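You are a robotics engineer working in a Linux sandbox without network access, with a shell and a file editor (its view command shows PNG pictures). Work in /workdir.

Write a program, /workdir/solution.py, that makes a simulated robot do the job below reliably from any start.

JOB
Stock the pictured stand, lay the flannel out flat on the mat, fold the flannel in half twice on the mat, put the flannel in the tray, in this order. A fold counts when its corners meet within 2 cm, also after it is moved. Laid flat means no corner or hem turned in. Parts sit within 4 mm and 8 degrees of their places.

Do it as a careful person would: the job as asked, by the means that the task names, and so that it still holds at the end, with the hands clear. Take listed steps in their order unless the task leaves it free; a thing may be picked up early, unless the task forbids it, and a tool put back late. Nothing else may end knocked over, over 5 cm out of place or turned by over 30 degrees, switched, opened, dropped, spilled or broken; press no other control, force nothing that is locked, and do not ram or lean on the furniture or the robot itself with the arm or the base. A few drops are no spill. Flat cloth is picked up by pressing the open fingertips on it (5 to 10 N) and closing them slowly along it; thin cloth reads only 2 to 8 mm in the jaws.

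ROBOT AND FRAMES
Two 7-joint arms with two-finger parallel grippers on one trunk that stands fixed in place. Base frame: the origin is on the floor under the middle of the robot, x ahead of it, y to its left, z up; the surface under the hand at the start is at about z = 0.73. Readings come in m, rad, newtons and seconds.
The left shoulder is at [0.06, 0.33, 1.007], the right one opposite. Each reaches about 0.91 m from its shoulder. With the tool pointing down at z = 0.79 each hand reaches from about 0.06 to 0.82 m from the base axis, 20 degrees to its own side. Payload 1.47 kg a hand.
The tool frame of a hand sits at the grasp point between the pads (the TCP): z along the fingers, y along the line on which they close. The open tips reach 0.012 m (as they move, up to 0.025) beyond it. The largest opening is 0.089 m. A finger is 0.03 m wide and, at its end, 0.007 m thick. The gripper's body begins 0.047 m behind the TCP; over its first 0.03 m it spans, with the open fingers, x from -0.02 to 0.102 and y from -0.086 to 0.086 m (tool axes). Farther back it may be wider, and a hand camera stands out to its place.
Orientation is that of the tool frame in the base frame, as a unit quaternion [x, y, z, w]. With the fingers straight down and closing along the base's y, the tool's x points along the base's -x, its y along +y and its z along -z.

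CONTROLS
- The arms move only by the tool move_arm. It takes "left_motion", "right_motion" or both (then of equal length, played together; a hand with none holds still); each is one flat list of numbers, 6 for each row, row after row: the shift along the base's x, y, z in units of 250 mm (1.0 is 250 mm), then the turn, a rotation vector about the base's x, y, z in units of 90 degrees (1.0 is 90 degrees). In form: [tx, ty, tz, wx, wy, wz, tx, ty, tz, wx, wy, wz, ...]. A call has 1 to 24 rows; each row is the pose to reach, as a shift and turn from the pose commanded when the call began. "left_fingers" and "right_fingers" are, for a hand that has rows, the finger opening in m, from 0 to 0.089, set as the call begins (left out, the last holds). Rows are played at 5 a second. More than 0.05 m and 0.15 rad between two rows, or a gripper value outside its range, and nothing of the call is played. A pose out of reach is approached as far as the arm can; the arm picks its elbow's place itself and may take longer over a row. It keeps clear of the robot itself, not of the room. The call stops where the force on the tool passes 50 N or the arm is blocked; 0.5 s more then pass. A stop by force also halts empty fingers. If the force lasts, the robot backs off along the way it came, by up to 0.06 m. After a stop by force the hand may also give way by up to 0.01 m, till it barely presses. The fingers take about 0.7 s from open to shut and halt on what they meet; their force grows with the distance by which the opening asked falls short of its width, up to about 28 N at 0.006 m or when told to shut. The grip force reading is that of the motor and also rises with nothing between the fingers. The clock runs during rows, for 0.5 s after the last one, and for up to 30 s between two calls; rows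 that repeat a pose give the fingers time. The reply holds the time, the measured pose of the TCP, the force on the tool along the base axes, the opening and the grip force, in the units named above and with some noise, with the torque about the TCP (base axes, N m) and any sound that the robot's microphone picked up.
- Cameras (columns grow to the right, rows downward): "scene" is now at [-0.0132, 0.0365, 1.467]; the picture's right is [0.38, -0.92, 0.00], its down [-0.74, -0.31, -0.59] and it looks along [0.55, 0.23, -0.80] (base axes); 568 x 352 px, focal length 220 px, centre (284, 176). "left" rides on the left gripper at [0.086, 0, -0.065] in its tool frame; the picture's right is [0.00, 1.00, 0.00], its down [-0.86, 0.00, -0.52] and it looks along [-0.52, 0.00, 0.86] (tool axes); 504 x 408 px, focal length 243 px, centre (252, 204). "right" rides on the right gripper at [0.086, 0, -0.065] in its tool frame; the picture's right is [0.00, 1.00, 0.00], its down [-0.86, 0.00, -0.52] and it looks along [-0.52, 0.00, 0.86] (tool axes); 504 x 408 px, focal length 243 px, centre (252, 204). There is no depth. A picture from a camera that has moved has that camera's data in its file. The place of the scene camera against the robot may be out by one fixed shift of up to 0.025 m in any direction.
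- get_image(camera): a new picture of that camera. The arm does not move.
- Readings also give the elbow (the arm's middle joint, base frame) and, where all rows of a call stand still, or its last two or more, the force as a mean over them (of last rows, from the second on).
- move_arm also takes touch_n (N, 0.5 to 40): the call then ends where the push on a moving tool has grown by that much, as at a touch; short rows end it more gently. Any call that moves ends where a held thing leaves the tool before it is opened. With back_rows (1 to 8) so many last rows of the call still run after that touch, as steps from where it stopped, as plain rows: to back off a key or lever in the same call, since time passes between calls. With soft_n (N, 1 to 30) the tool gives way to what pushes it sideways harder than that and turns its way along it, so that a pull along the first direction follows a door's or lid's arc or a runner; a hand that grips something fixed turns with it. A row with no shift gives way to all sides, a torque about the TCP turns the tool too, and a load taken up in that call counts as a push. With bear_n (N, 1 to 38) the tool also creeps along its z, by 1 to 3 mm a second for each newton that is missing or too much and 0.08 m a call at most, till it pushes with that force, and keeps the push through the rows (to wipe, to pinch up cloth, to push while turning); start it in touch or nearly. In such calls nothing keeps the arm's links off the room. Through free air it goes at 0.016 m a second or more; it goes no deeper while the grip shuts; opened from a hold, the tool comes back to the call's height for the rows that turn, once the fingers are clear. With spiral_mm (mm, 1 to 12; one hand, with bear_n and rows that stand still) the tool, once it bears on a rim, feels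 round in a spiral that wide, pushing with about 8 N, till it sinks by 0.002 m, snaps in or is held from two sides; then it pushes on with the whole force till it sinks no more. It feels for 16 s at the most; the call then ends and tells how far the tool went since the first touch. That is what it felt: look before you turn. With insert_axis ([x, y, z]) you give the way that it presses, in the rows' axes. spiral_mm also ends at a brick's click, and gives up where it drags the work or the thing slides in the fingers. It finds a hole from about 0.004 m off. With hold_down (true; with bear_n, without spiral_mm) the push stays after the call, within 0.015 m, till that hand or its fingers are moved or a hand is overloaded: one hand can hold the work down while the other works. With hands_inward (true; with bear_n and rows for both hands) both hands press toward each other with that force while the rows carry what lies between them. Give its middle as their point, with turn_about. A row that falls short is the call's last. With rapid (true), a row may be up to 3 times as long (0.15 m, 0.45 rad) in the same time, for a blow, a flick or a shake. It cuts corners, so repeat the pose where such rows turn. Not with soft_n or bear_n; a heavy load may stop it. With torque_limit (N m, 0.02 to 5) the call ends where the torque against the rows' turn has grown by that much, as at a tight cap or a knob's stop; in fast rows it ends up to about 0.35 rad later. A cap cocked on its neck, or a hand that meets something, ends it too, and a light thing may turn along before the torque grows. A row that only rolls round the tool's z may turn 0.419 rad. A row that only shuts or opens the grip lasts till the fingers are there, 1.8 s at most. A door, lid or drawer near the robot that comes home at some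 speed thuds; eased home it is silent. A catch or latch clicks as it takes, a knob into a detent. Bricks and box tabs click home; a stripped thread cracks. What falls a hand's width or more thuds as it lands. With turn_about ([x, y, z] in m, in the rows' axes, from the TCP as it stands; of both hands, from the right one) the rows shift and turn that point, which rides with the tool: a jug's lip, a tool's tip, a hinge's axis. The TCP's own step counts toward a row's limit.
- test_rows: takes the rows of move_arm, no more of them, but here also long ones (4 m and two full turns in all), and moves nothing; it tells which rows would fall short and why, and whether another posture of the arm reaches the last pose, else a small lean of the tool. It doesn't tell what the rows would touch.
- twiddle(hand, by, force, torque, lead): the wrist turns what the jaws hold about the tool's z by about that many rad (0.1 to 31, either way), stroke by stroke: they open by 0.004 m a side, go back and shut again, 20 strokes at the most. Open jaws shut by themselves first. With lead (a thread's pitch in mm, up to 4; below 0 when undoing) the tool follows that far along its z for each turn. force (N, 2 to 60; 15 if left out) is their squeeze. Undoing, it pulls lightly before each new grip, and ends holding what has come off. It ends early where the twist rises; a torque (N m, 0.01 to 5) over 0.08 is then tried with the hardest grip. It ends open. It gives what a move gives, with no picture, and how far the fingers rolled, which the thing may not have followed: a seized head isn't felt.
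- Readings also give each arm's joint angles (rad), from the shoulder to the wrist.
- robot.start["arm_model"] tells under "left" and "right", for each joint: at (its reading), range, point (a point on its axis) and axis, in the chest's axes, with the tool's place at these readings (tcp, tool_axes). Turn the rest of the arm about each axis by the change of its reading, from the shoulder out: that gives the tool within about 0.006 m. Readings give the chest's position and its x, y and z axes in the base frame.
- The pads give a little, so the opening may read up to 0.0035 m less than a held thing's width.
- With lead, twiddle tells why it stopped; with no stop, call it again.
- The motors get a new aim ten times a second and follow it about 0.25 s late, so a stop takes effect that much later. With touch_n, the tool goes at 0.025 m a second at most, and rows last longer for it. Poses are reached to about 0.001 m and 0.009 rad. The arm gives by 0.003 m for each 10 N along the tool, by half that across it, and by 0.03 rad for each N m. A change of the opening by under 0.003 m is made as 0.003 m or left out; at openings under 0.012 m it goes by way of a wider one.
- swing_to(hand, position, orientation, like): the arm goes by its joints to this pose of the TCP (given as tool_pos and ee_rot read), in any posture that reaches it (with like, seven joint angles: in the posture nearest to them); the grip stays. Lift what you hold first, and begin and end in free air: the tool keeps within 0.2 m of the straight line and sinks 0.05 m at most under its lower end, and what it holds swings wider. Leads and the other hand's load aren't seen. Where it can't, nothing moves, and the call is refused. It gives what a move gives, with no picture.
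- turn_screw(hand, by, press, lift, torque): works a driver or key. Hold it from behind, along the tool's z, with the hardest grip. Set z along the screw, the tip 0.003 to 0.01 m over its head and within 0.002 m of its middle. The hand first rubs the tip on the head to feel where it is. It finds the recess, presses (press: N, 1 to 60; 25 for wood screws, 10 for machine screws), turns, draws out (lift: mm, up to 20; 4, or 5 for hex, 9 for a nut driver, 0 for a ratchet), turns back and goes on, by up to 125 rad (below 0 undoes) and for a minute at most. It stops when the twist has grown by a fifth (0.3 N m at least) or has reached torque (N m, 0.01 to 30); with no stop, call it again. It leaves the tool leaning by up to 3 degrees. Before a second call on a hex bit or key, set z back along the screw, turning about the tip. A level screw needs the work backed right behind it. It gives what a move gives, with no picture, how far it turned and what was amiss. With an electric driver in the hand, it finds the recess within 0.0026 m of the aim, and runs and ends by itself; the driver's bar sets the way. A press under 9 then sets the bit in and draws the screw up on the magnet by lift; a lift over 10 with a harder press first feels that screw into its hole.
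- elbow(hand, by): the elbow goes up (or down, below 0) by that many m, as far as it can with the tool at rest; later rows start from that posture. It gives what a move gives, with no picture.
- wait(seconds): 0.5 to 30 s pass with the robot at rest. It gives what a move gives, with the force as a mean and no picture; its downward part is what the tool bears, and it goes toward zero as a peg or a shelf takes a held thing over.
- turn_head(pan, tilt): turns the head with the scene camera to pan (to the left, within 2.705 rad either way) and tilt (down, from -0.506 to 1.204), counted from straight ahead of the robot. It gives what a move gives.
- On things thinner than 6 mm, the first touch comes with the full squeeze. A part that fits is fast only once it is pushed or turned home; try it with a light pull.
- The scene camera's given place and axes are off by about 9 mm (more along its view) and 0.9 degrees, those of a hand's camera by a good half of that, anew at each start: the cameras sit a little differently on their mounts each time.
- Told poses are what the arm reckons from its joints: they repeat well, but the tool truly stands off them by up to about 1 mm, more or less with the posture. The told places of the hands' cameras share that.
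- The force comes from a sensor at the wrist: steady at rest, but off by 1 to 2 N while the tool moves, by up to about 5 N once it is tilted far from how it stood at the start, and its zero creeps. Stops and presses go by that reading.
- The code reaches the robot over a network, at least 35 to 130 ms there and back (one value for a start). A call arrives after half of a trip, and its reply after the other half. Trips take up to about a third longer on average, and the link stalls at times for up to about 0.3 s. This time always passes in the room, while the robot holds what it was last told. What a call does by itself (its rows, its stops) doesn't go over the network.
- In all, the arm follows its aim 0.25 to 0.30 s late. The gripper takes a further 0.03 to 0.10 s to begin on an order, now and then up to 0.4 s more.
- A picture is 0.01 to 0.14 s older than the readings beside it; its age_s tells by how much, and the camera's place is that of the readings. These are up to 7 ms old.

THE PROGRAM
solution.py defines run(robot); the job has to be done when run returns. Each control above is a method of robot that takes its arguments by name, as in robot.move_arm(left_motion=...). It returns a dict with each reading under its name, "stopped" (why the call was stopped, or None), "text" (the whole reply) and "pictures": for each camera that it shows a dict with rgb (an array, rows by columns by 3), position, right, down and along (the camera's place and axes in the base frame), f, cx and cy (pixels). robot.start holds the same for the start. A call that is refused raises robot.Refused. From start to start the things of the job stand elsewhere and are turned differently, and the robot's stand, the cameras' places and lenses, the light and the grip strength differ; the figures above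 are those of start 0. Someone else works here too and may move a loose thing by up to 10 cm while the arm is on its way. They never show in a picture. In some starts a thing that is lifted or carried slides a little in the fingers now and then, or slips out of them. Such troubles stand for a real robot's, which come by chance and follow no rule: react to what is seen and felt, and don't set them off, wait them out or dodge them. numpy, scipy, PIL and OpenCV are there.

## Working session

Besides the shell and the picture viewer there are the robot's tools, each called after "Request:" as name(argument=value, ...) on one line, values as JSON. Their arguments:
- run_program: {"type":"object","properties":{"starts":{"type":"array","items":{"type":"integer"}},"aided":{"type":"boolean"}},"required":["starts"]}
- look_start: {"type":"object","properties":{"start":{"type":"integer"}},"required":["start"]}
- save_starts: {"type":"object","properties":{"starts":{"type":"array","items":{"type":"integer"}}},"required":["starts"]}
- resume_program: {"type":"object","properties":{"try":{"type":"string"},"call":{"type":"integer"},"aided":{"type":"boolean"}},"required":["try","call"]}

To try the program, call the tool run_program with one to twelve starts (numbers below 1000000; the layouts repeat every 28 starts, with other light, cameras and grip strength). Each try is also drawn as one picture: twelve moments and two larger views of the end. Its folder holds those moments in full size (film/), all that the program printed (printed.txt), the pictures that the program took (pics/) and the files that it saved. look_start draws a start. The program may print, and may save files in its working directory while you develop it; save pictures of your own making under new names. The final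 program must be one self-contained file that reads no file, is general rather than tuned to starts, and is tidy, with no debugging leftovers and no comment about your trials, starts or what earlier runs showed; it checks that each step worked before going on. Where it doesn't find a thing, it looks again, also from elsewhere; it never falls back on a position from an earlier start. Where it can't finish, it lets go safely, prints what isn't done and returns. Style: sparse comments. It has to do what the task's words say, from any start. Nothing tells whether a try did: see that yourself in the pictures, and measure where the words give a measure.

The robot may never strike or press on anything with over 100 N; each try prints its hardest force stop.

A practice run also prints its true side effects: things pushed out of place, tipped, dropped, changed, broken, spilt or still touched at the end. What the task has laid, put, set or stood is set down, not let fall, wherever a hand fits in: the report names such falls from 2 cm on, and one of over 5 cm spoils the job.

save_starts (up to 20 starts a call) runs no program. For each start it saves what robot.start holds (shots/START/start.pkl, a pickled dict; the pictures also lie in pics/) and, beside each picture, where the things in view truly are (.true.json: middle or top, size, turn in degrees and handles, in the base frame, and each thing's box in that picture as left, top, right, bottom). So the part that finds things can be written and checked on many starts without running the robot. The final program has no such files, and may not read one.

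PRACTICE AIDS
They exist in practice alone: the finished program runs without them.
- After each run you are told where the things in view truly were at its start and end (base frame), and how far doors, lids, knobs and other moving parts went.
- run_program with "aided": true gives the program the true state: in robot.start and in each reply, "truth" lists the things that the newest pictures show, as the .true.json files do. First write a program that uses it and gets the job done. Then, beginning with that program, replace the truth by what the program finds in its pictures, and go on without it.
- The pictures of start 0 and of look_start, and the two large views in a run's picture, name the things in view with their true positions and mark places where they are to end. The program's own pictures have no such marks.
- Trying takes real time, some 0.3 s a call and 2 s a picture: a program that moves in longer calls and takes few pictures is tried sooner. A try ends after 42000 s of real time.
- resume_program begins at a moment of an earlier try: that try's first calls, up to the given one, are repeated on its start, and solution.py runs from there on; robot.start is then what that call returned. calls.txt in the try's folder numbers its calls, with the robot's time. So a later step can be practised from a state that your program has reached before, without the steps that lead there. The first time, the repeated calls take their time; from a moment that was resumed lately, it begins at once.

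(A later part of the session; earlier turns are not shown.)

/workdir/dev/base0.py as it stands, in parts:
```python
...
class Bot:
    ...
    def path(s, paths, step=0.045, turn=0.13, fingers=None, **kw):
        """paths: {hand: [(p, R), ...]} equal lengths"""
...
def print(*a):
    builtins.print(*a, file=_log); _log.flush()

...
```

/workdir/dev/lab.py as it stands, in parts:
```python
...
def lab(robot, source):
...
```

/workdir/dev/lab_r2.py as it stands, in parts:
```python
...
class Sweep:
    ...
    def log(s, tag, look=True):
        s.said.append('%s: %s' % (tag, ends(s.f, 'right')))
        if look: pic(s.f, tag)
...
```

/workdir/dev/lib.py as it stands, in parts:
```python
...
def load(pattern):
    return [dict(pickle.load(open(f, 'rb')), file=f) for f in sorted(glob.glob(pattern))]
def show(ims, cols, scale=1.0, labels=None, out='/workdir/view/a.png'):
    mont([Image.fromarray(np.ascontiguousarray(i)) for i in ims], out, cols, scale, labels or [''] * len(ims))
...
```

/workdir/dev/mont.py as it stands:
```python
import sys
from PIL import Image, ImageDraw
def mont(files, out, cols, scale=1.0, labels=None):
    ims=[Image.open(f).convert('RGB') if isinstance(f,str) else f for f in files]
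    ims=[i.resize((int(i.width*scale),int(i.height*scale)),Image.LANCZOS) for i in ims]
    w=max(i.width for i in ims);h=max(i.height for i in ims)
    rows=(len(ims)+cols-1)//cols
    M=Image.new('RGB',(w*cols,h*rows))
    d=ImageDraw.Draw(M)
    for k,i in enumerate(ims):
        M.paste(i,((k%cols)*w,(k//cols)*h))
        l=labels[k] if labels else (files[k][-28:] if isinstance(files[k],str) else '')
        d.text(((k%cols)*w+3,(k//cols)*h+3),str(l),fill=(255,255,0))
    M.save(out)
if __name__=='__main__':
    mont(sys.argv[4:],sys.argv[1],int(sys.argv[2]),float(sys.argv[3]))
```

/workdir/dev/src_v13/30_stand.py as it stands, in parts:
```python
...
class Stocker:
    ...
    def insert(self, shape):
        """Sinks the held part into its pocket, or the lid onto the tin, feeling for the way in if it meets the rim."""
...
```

View /workdir/view/a.png

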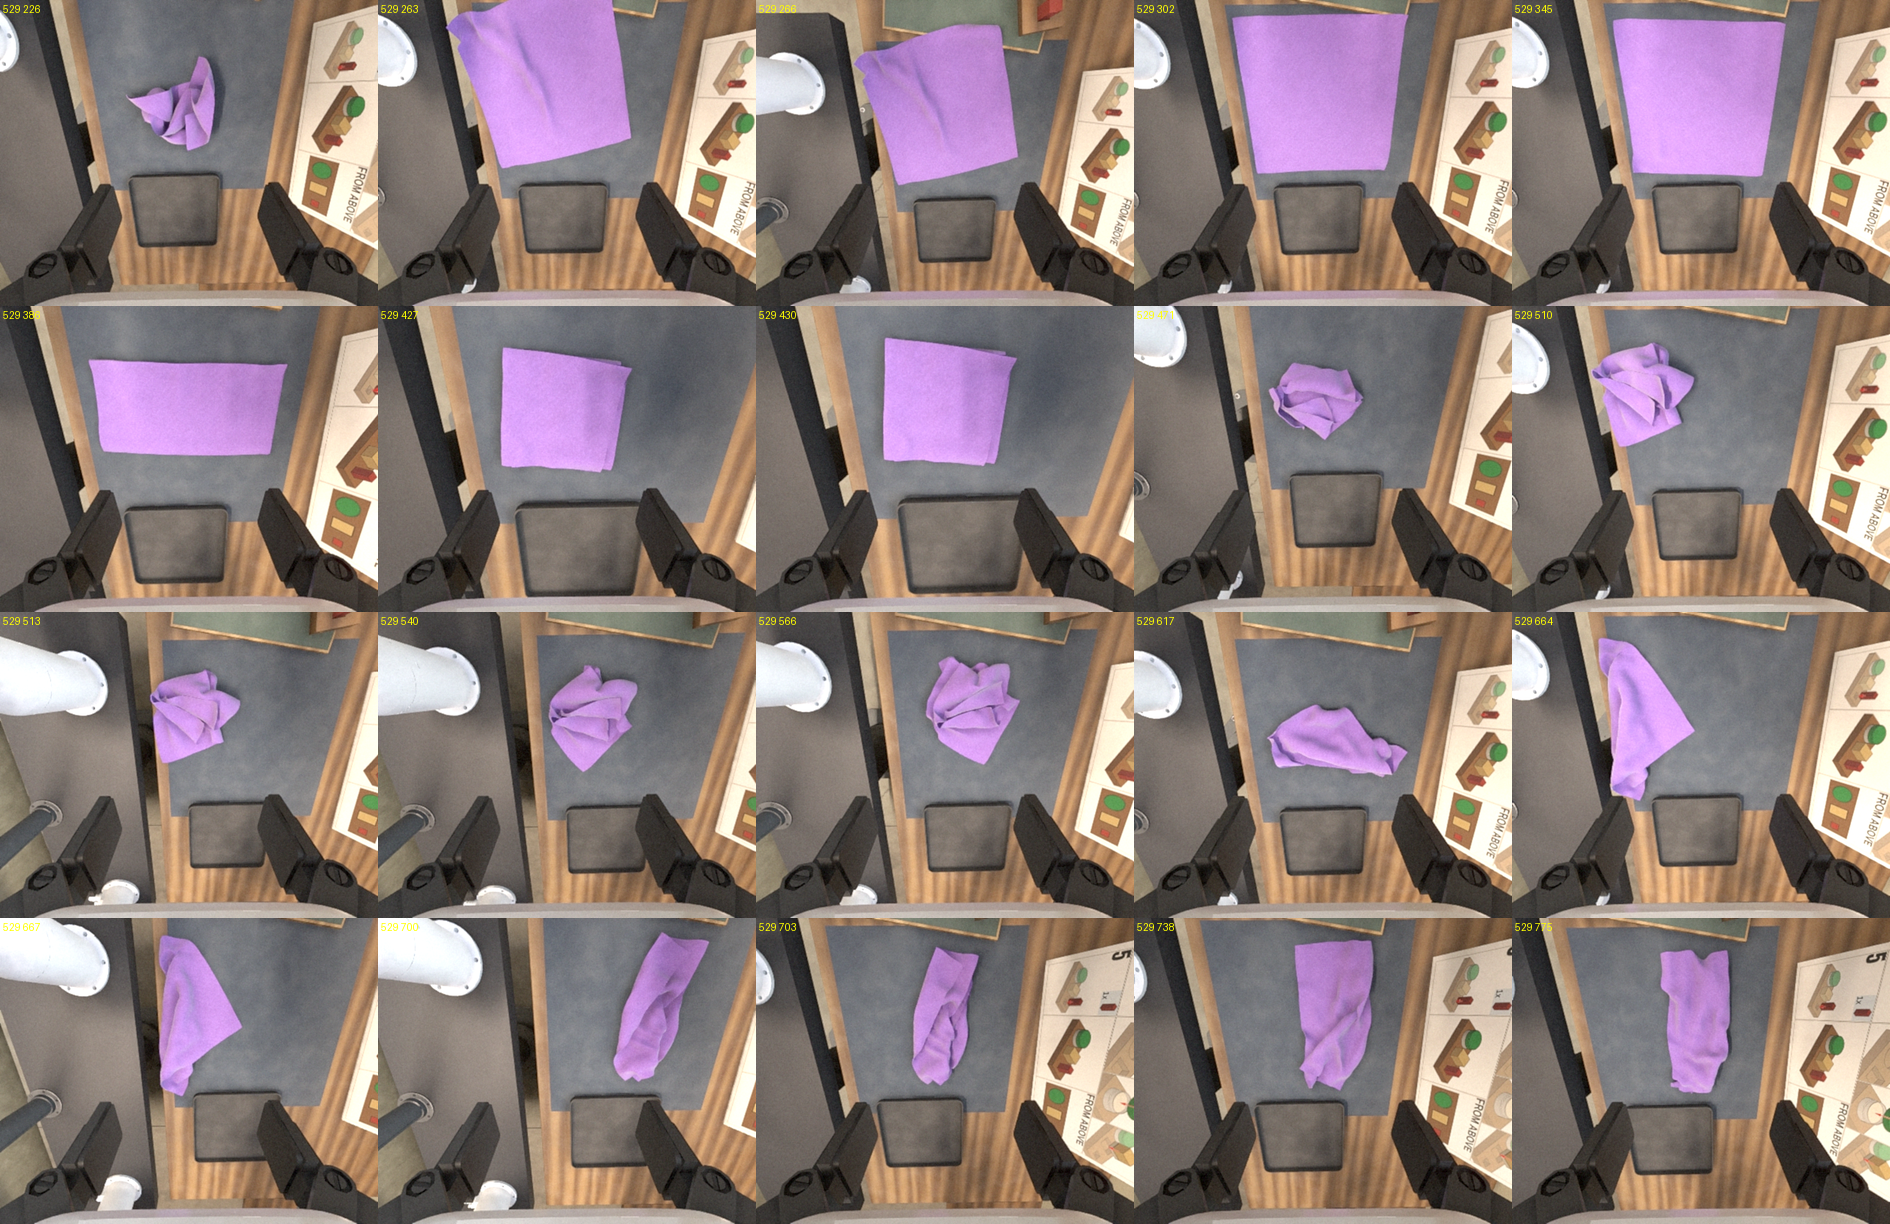

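```bash
cd /workdir; python3 - <<'EOF'
import sys; sys.path.insert(0,'/workdir/dev')
from lib import *
ims=[];lab=[]
for s,lo,hi in (('551',0,7),('557',7,17),('554',5,11),('545',9,12)):
    d='/workdir/runs/078_start%s'%s
    P=sorted(load(d+'/p*_view_of.pkl'),key=lambda p:int(p['file'].split('/p')[-1].split('_')[0]))
    P=[p for p in P if p['by'][1] in ('_frun','run') and 'Clearer' not in str(p['by'])]
    ns=[int(p['file'].split('/p')[-1][:3]) for p in P]
    P=[p for p,n,m in zip(P,ns,ns[1:]+[9999]) if m-n>6]
    for p in P[lo:hi]:
        ims.append((np.clip(p['rgb']/255.*1.1,0,1)**0.8*255).astype(np.uint8)); lab.append(s+' '+p['file'].split('/p')[-1][:3])
print(len(ims)); show(ims,6,0.62,lab)
EOF
grep -E '^(choose|draw|near|pinch|stretched|STEP)' runs/078_start551/log.txt | head -32 | cut -c1-230;  grep -E '^(choose|draw|near|pinch|stretched|STEP)' runs/078_start557/log.txt | tail -38 | cut -c1-230
```

```text
22
choose 6.10 None
draw left [0.412  0.3185] [0.2795 0.2912] c0[-2, 4, 5]
near left [ 3.9323 -0.6614] c0[-6, 5, 5]
pinch True ['left'] [0.0024]
STEP lay the flannel out flat -> 0 t=90
choose 2.92 [('right', array([0.2607, 0.2466]), np.float64(-2.7), np.False_, 'c0[0, -4, 8]'), ('left', array([0.5586, 0.1874]), np.float64(-4.09), np.True_, 'c2[28, 21, 1]')]
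near right [-4.3494 -2.4133] c0[5, -1, 8]
pinch True ['right'] [0.0019]
near left [1.9382 0.9568] c2[26, 20, 1]
pinch True ['left'] [0.0036]
stretched 0.304 0.3195970823747855 0.0031 0.0019
STEP lay the flannel out flat -> 0 t=155
choose 1.48 [('right', array([0.2067, 0.1642]), np.float64(-2.1), np.True_, 'c0[15, 11, 21]'), ('left', array([0.2462, 0.4789]), np.float64(-0.58), np.True_, 'c2[27, 20, 1]')]
near right [7.6128 0.1245] c0[8, 11, 21]
pinch True ['right'] [0.0017]
near left [ 12.8575 -12.0646] c2[14, 32, 1]
pinch True ['left'] [0.0031]
stretched 0.304 0.3190377999588777 0.0031 0.0017
STEP lay the flannel out flat -> 0 t=216
choose 2.21 [('right', array([0.2575, 0.1668]), np.float64(-1.75), False, 'c0[5, -3, 1]'), ('left', array([0.224 , 0.4874]), np.float64(-1.32), False, 'c2[20, 21, 1]')]
near right [3.0506 1.7552] c0[1, -5, 1]
near right [ 4.2086 -5.33  ] c0[1, -4, 1]
near right None c0[4, -9, 1]
pinch True ['right'] [0.0036]
near left None c2[23, 23, 1]
pinch True ['left'] [0.0029]
stretched 0.30284111612453307 0.31925871505845427 0.0029 0.0031
STEP lay the flannel out flat -> 0 t=285
choose 3.31 [('right', array([0.2244, 0.1514]), np.float64(-2.72), False, 'c0[3, -1, 1]'), ('left', array([0.4863, 0.3129]), np.float64(-2.31), False, 'c1[-1, 0, 4]')]
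near right [1.2821 1.2186] c0[1, -3, 1]
near right [-4.4213  2.0527] c0[2, -3, 1]
near right [-1.8041  0.8592] c0[0, -2, 1]
STEP lay the flannel out flat -> 1 t=438
pinch True ['left', 'right'] [0.0023, 0.0023]
STEP fold the flannel once -> 2 t=492
pinch True ['left'] [0.0043]
pinch True ['right'] [0.0027]
STEP fold the flannel again -> 0 t=561
choose 3.52 [('left', array([0.347 , 0.3499]), np.float64(-1.79), False, 'c1[-32, -156, 5]'), ('right', array([0.3132, 0.1869]), np.float64(-4.81), False, 'c0[1, 2, 12]')]
near left [-0.9703 -6.194 ] c1[-31, -150, 5]
pinch True ['left'] [0.0031]
near right None c1[-10, 53, 5]
near right [-19.9928  13.8204] c0[1, 0, 8]
pinch True ['right'] [0.0]
STEP lay the flannel out flat -> 0 t=624
choose 3.80 [('left', array([0.3297, 0.3815]), np.float64(-1.87), False, 'c1[-38, -156, 4]'), ('right', array([0.2843, 0.2225]), np.float64(-4.44), False, 'c0[3, 3, 10]')]
near left [0.3719 0.7248] c1[-38, -156, 4]
pinch True ['left'] [0.0023]
near right None c1[-6, 39, 10]
STEP lay the flannel out flat -> 0 t=673
choose 0.55 [('left', array([0.5597, 0.1782]), np.float64(-3.28), np.True_, 'c2[-1, 3, 2]'), ('right', array([0.2579, 0.2631]), np.float64(-3.55), np.True_, 'c0[5, 3, 12]')]
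near left [0.0219 2.9202] c2[-1, 0, 2]
pinch True ['left'] [0.0031]
near right [-1.3736  2.7   ] c0[7, 0, 12]
pinch True ['right'] [0.0027]
stretched 0.2831298801078581 0.31767490725794656 0.0031 0.0027
STEP lay the flannel out flat -> 0 t=741
choose 4.60 [('right', array([0.376 , 0.0283]), np.float64(-3.54), False, 'c1[-141, 33, 4]'), ('left', array([0.2083, 0.0602]), np.float64(-3.35), False, 'c0[3, -1, 0]')]
near right [-4.0289 12.5244] c1[-137, 20, 4]
pinch True ['right'] [0.0023]
near left None c0[78, -36, 12]
STEP lay the flannel out flat -> 0 t=790
choose 3.46 [('left', array([0.4188, 0.3551]), np.float64(-2.92), False, 'c2[-149, -22, 5]'), ('right', array([0.2472, 0.33  ]), np.float64(-2.96), False, 'c3[1, -1, 5]')]
near left [-4.6201 -4.0214] c2[-144, -18, 5]
pinch True ['left'] [0.0035]
STEP lay the flannel out flat -> 0 t=828
choose 1.65 [('right', array([0.4515, 0.0288]), np.float64(-4.83), np.True_, 'c1[-110, 23, 3]'), ('left', array([0.4731, 0.3571]), np.float64(-1.81), np.True_, 'c2[-156, 19, 5]')]
near right [-2.8783  7.8599] c1[-107, 15, 3]
pinch True ['right'] [0.0031]
near left [ 4.0749 -2.6614] c2[-154, 10, 5]
```

View /workdir/view/a.png

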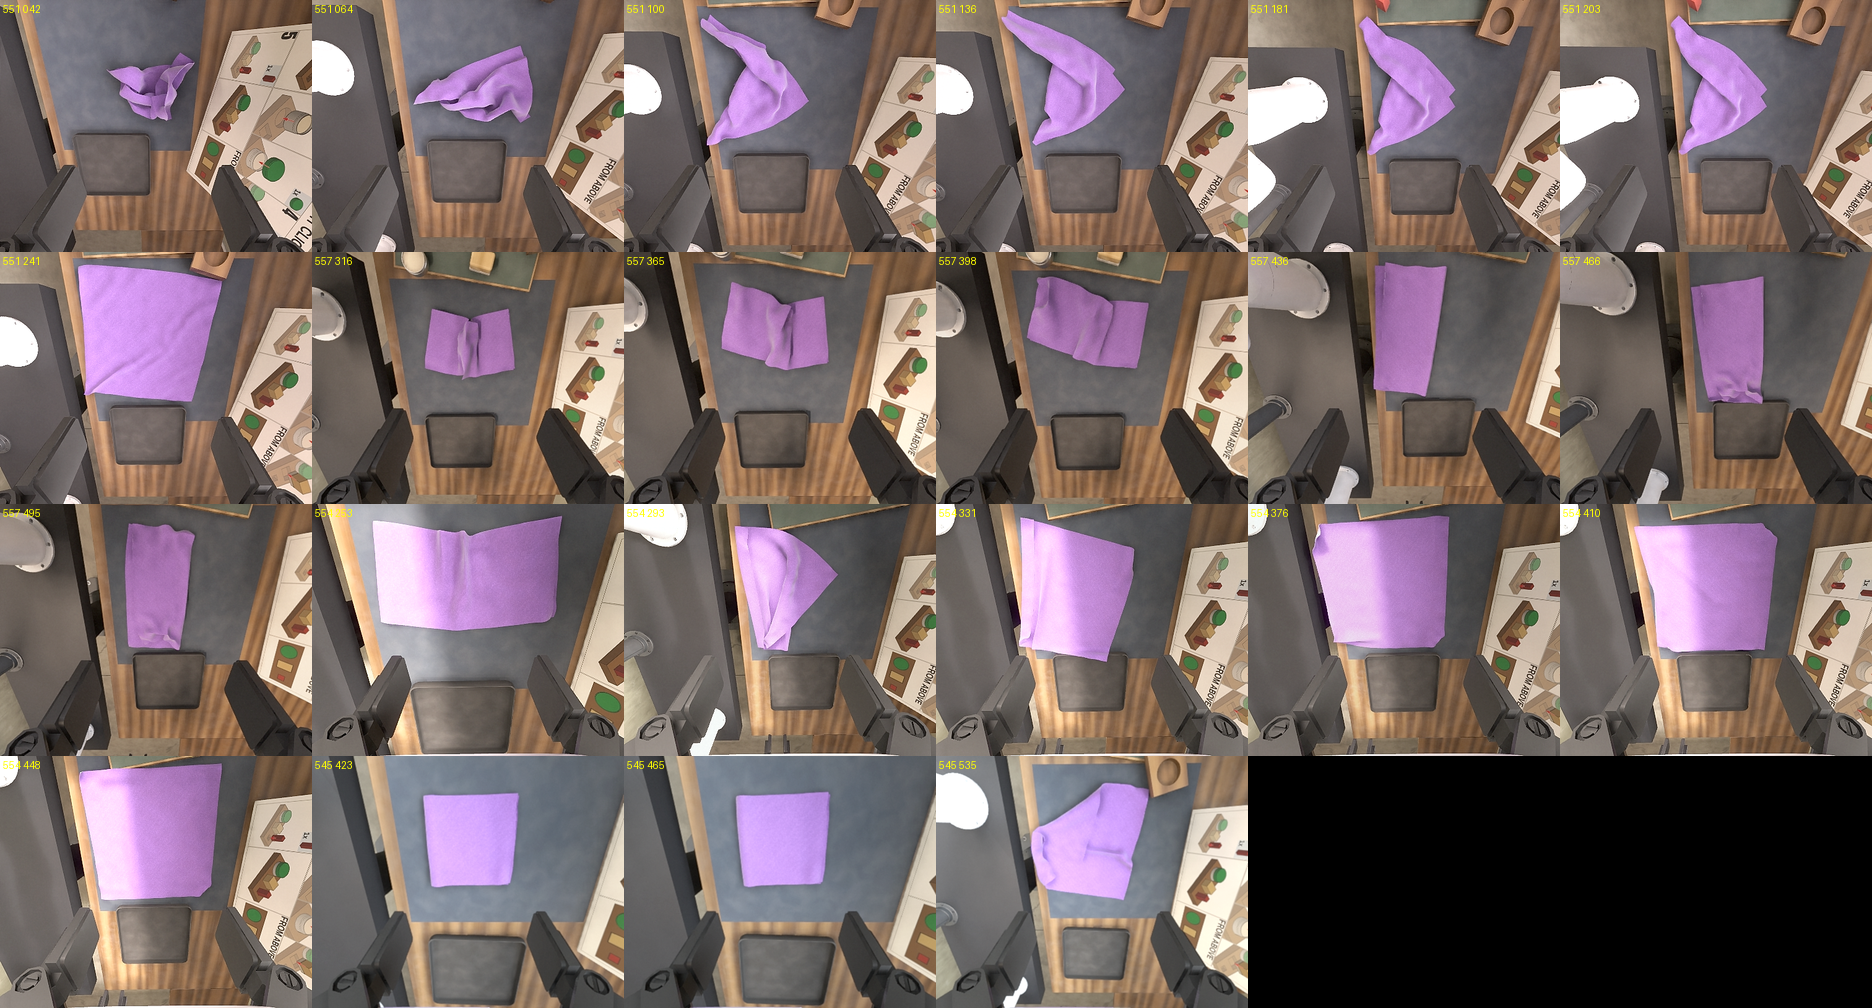

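```bash
cd /workdir; grep -h 'tray at last' runs/0{62,72,78}_start*/log.txt | cut -c1-100; python3 - <<'EOF'
import sys; sys.path.insert(0,'/workdir/dev')
import glob,pickle,numpy as np
for d in sorted(glob.glob('/workdir/runs/0[67]2_start*')):
    if 'tray at last' not in open(d+'/log.txt').read(): continue
    f=sorted(glob.glob(d+'/p*.pkl'))[-1]; T=pickle.load(open(f,'rb'))['truth']
    if 'flannel' in T and 'tray' in T:
        c=np.array(T['flannel']['own_corners']); m=np.array(T['flannel'].get('centre')); t=np.array(T['tray']['centre'])
        print(d[-12:], np.round((m-t)*1000), np.round((c.mean(0)-t)*1000), T['tray']['yaw'])
EOF
sed -n '/def moving/,/return stops/p' dev/src_v12/50_cloth.py; sed -n '/def stow/,/def is_strip/p' dev/src_v12/50_cloth.py; cat src/45_room.py
```

```text
tray at last 0.5737578694537262 [[-1.7 -0.1 -0. ] t0.0/0 y0.4] 0.01995867713433172
tray at last 0.5452520956514104 [[ 4.5 -2.8 -0. ] t0.0/0 y-0.1] 0.027020911016847213
tray at last 0.5956801897781752 [[-0.2 -3.  -0. ] t0.0/0 y0.4] 0.017870512820075554
tray at last 0.5478762907306995 [[ 2.9 -0.8 -0. ] t0.0/0 y-0.1] 0.01912006886541459
tray at last 0.5496232242125482 [[-1.4  0.7 -0. ] t0.0/0 y-0.1] 0.021461321264393138
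tray at last 0.49021546661300536 [[-1.7  1.2 -0. ] t0.0/0 y0.3] 0.019667059126565814
tray at last 0.4529254385751083 [[-3.  -3.8 -0. ] t0.0/0 y-0.2] 0.020021928021838817
tray at last 0.5198260690195959 [[-1.4 -0.4 -0. ] t0.0/0 y0.1] 0.015850671945372263
tray at last 0.5021020329807672 [[-1.9 -1.9 -0. ] t0.0/0 y-1.0] 0.016246229764219883
tray at last 0.5872924784464085 [[ 0.4  1.  -0. ] t0.0/0 y1.1] 0.022825563117229525
tray at last 0.5504871018140499 [[-0.9  0.9 -0. ] t0.0/0 y0.1] 0.01712144762885011
tray at last 0.4616476572846537 [[-2.6 -4.1 -0. ] t0.0/0 y0.1] 0.02411019507708244
tray at last 0.5639148373371137 [[ 0.9 -3.5 -0. ] t0.0/0 y0.2] 0.01570028587175651
tray at last 0.6560433104823629 [[-0.5  0.2 -0. ] t0.0/0 y-0.2] 0.025765735946015264
tray at last 0.4959553722922427 [[ 2.4 -1.1  0. ] t0.0/0 y0.0] 0.017684299843623533
tray at last 0.49274767483578186 [[ 2.1 -1.2 -0. ] t0.0/0 y-0.3] 0.019083577772836535
tray at last 0.6985289361343338 [[ 0.1  1.5 -0. ] t0.0/0 y0.1] 0.017095796076415648
tray at last 0.7006499596809627 [[-1.4  0.2 -0. ] t0.0/0 y0.3] 0.012858499407658402
062_start448 [-9. -3. -4.] [ 70. -81.  -3.] -93.0
062_start449 [ 0. -3. -4.] [ 79. -79.  -2.] -88.0
062_start450 [-8.  0. -3.] [ 77. -73.  -2.] -89.0
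062_start452 [-5.  1. -4.] [ 76. -74.  -2.] -91.0
062_start453 [-8.  3. -4.] [ 38. -97.  -1.] -112.0
062_start460 [-7. -1. -4.] [ 78. -72.  -3.] -89.0
062_start462 [-4.  0. -3.] [ 82. -70.  -2.] -91.0
072_start504 [-11.  -2.  -4.] [ 66. -83.  -2.] -93.0
072_start506 [-7. -1. -4.] [ 76. -75.  -4.] -91.0
072_start507 [-6.  6. -4.] [ 74. -71.  -1.] -93.0
072_start513 [-8.  3. -3.] [ 74. -71.  -2.] -92.0
072_start515 [-5.  1. -3.] [ 75. -76.   1.] -90.0
072_start518 [ 1.  0. -3.] [ 88. -69.   2.] -92.0
072_start519 [-3. -7. -2.] [ 62. -88.  -3.] -97.0
072_start526 [-6.  3. -3.] [ 75. -72.  -3.] -91.0
072_start531 [-6.  3. -3.] [ 74. -75.  -3.] -90.0
    def moving(self, pair, spot):
        """The stops that lift the flannel by a crease till it hangs, and trail it down on a spot."""
        left, right = (pair[hand].held for hand in HANDS)
        turn, span, stops = wrap(angle_of(spot.way) - PI / 2 - angle_of(left - right)), 0.99 * norm(left - right), {}
        aside = left_of(spot.way) * (sum(pinch.offset for pinch in pair.values()) @ turned(-turn).apply(vec(left_of(spot.way), 0))[:2]) / 2
        floor = self.bench.support(spot.middle) - TABLE + pair["left"].bite.top / 2
        for hand, pinch in pair.items():
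            length = SIDE / 2 - pinch.bite.depth + pinch.bite.drift
            end = spot.middle + spot.way * (length - SIDE / 4) + aside
            path = [(end - spot.way * short, up, turn) for short, up in trailing(length, spot.run_up, floor)]
            shares = np.arange(0, 1, 0.55 / max(abs(turn), 0.55))
            path = [((1 - share) * (left + right) / 2 + share * path[0][0], path[0][1], share * turn) for share in shares] + path
            stops[hand] = [Stop(abreast(place, angle_of(left - right) - PI / 2 + twist, span)[hand], up, pinch.yaw + twist) for place, up, twist in path]
        return stops
    def stow(self, outline):
        """Carries the packet by its crease and draws it into the tray over the far rim."""
        def spot_in(tray):
            return Spot(tray.p[:2], -heading(tray_heading(tray)), 0.08)

        tray, depth = Clearer(self.bench).find_tray(), np.clip(outline.size[1] - BODY, 0.03, 0.044)
        bite = PACKET._replace(depth=depth, gap=depth + PACKET.gathered, drift=depth / 2)
        dbg("depth %.0f" % (1000 * depth))
        if not self.take_up(outline, outline.crease_ends(), (bite, bite), spot_in(tray)):
            return False
        seen = find_level(TRAY, [self.rig.look(hand) for hand in HANDS], tray.p, np.arange(0, PI / 2, 0.04))
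        dbg("tray from above", seen.score, against_truth(seen))
        if seen.score > 0.3 and 0.008 < norm(seen.p - tray.p) < 0.13:
            tray = self.bench.note(seen)
        return self.lay_down(spot_in(tray))

    def is_strip(self, outline):

# ---------------------------------------------------------------- making room on the mat

def footprint(thing):
    return thing.point(grid(np.linspace(-1, 1, 9), np.linspace(-1, 1, 9), [0]) * thing.shape.size / 2)


def shifted(thing, shift, turn):
    return Thing(thing.shape, thing.p + vec(shift, 0), turned(turn) * thing.rot)


def tray_heading(tray):
    """The one of the tray's two ways along which the wrists can lay the flannel in."""
    return wrap(tray.yaw, -0.25, PI / 2)


class Clearer:
    """Slides the tray and the leaflet off the mat, by less than would put them out of place."""
    MOST_SHIFT = 0.042

    def __init__(self, bench):
        self.bench, self.rig = bench, bench.rig

    def find_tray(self):
        bench, place = self.bench, self.bench[TRAY].p
        for attempt in range(4):
            views = [bench.view_of("right", place, 0.33 + 0.03 * attempt, yaw - attempt, 0.15) for yaw in (-1.6, -0.5)[:1 + (attempt > 0)]]
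            tray = find_level(TRAY, views, place, np.arange(0, PI / 2, 0.04))
            dbg("tray", tray.score, against_truth(tray))
            if tray.score > 0.4 and norm(tray.p - place) < 0.04:
                return bench.note(tray)
            place = tray.p if tray.score > 0.3 else place
        return bench[TRAY]

    def check_leaflet(self, goal):
        bench, front = self.bench, goal.point([-0.12, 0, 0])[:2]
        bench.park("right")
        leaflet = find_leaflet([bench.view_of("left", front + [0, y], 0.34, -PI / 2, 0.1) for y in (-0.08, 0.08)], goal)
        dbg("leaflet", leaflet.score, against_truth(leaflet), leaflet.p, leaflet.yaw, "goal", goal.p, goal.yaw)
        if leaflet.score > 0.2:
            bench.note(leaflet)

    def tray_goal(self, tray):
        """Where the tray is least in the way and well turned; None if it is good enough where it is."""
        def cost(place):
            hull = footprint(place)
            crowding = max(0, self.bench[MAT].inset(hull).max()) + max(0, 0.01 - self.bench[LEAFLET].distance(hull).min())
            return crowding + 0.2 * max(0, abs(tray_heading(place) + 0.25) - 0.4)

        goals = [(shifted(tray, (0, -shift), turn), 0.1 * shift + 0.01 * abs(turn))
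                 for shift, turn in grid(np.linspace(0, self.MOST_SHIFT, 5), np.linspace(-0.4, 0.4, 17))]
        goal = min(goals, key=lambda option: cost(option[0]) + option[1])[0]
        return goal if cost(goal) < cost(tray) - 0.012 else None

    def slide_tray(self, tray, goal):
        """Takes the tray by its rim and slides it."""
        rig, bench, options = self.rig, self.bench, []
        for side, flip in grid(np.arange(4) * PI / 2, (-PI / 2, PI / 2)):
            rim = vec(heading(side) * (TRAY.size[0] / 2 - 0.003), -0.001)
            yaw = wrap(tray.yaw + side + flip, azimuth("right", tray.point(rim)) - PI)
            poses = [Pose.by_point(place.point(rim), yaw + wrap(place.yaw - tray.yaw)) for place in (tray, goal)]
            if all(within_reach("right", pose) and bench.hand_room(pose, 0.04, 0, skip=[TRAY]) > 0 for pose in poses):
                options.append((heading(tray.yaw + side) @ [0.3, 1] + 0.1 * abs(yaw - rig.aim["right"].yaw), poses))
        if not options:
            return
        start, end = min(options, key=lambda option: option[0])[1]
        if not bench.travel("right", start.moved(0.04 * UP), fingers=0.035):
            return
        seen = fit(tray, [rig.look("right")], (6, 4, 3, 2), LEVEL)
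        dbg("tray again", seen.score, seen.p - tray.p, "goal", goal.p - tray.p, goal.yaw - tray.yaw)
        if seen.score > 0.3 and norm(seen.p - tray.p) < 0.008 and rig.go("right", start, step=0.005, rest=1, touch_n=6):
            rig.stay("right", 2, fingers=0.014)
            rig.stay("right", 2, fingers=0)
            dbg("tray grip", rig.gap("right"), rig.force("right"))
            if rig.gap("right") > 0.001:
                rig.go("right", end, step=0.004, rest=2, touch_n=15)
            dbg("tray slid", rig.gap("right"), rig.force("right"), rig.pose("right").p - end.p)
            rig.stay("right", 3, fingers=0.03)
        rig.go("right", rig.pose("right").moved(0.05 * UP), step=0.02, rest=1)

    def pusher(self, hand, start, end):
        """Poses before and after a push on the leaflet's front in which only the fingertips touch it."""
        bench, way = self.bench, heading(self.bench[LEAFLET].yaw)
        body = hand_points(0.0, 0.0)[hand_points(0.0, 0.0)[:, 2] < -0.03]
        for lean, turn in sorted(grid((0.2, 0.35, 0.5), np.arange(-1.6, 1.7, 0.4)), key=lambda pair: pair[0] + 0.2 * abs(pair[1])):
            yaw = wrap(angle_of(way) + turn, azimuth(hand, start) - PI)
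            tips = vec(way, 0) * (0.015 * abs(np.cos(turn)) + 0.007 * abs(np.sin(turn)))
            before, touching, after = (Pose.by_point(place - tips, yaw, lean * way) for place in (start - vec(0.02 * way, 0), start, end))
            if within_reach(hand, before) and within_reach(hand, after) and bench.room(touching.point(body)) > 0:
                return before, after
        return None

    def push_leaflet(self):
        """Pushes the leaflet back with the fingertips of both hands, low on its front; the end that juts out is pushed further."""
        rig, bench, leaflet = self.rig, self.bench, self.bench[LEAFLET]
        if bench[MAT].inset(footprint(leaflet)).max() < 0.003:
            return
        for lever in (0.18, 0.155, 0.13):
            turn = np.clip(-leaflet.yaw, -0.75 * lever, 0.75 * lever)
            goal = shifted(leaflet, 0.04 * heading(leaflet.yaw + turn / 2), turn)
            sides = (lever, -0.13) if turn < 0 else (0.13, -lever)
            pushes = {hand: self.pusher(hand, leaflet.point([-0.0855, side, -0.1025]), goal.point([-0.08, side, -0.1025]))
                      for hand, side in zip(HANDS, sides)}
            if all(pushes.values()):
                break
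        dbg("pushes", [push and (push[0].p, push[0].yaw, push[0].lean) for push in pushes.values()])
        if all(pushes.values()) and all(bench.travel(hand, pushes[hand][0], fingers=0) for hand in HANDS):
            rig.move({hand: [pushes[hand][1]] for hand in HANDS}, step=0.004, rest=1, touch_n=18)
            dbg("pushed", rig.now["stopped"], rig.force("left"), rig.force("right"))
            rig.move({hand: [rig.aim[hand].moved([-0.03, 0, 0.08])] for hand in HANDS}, step=0.02)
            self.check_leaflet(goal)

    def run(self):
        self.bench.park("left")
        for _ in range(2):
            tray = self.find_tray()
            goal = self.tray_goal(tray)
            if goal is None:
                break
            self.slide_tray(tray, goal)
            after = self.find_tray()
            if norm(after.p - tray.p) > 0.004 or abs(wrap(after.yaw - tray.yaw, 0, PI / 2)) > 0.05:
                break
        self.push_leaflet()
```

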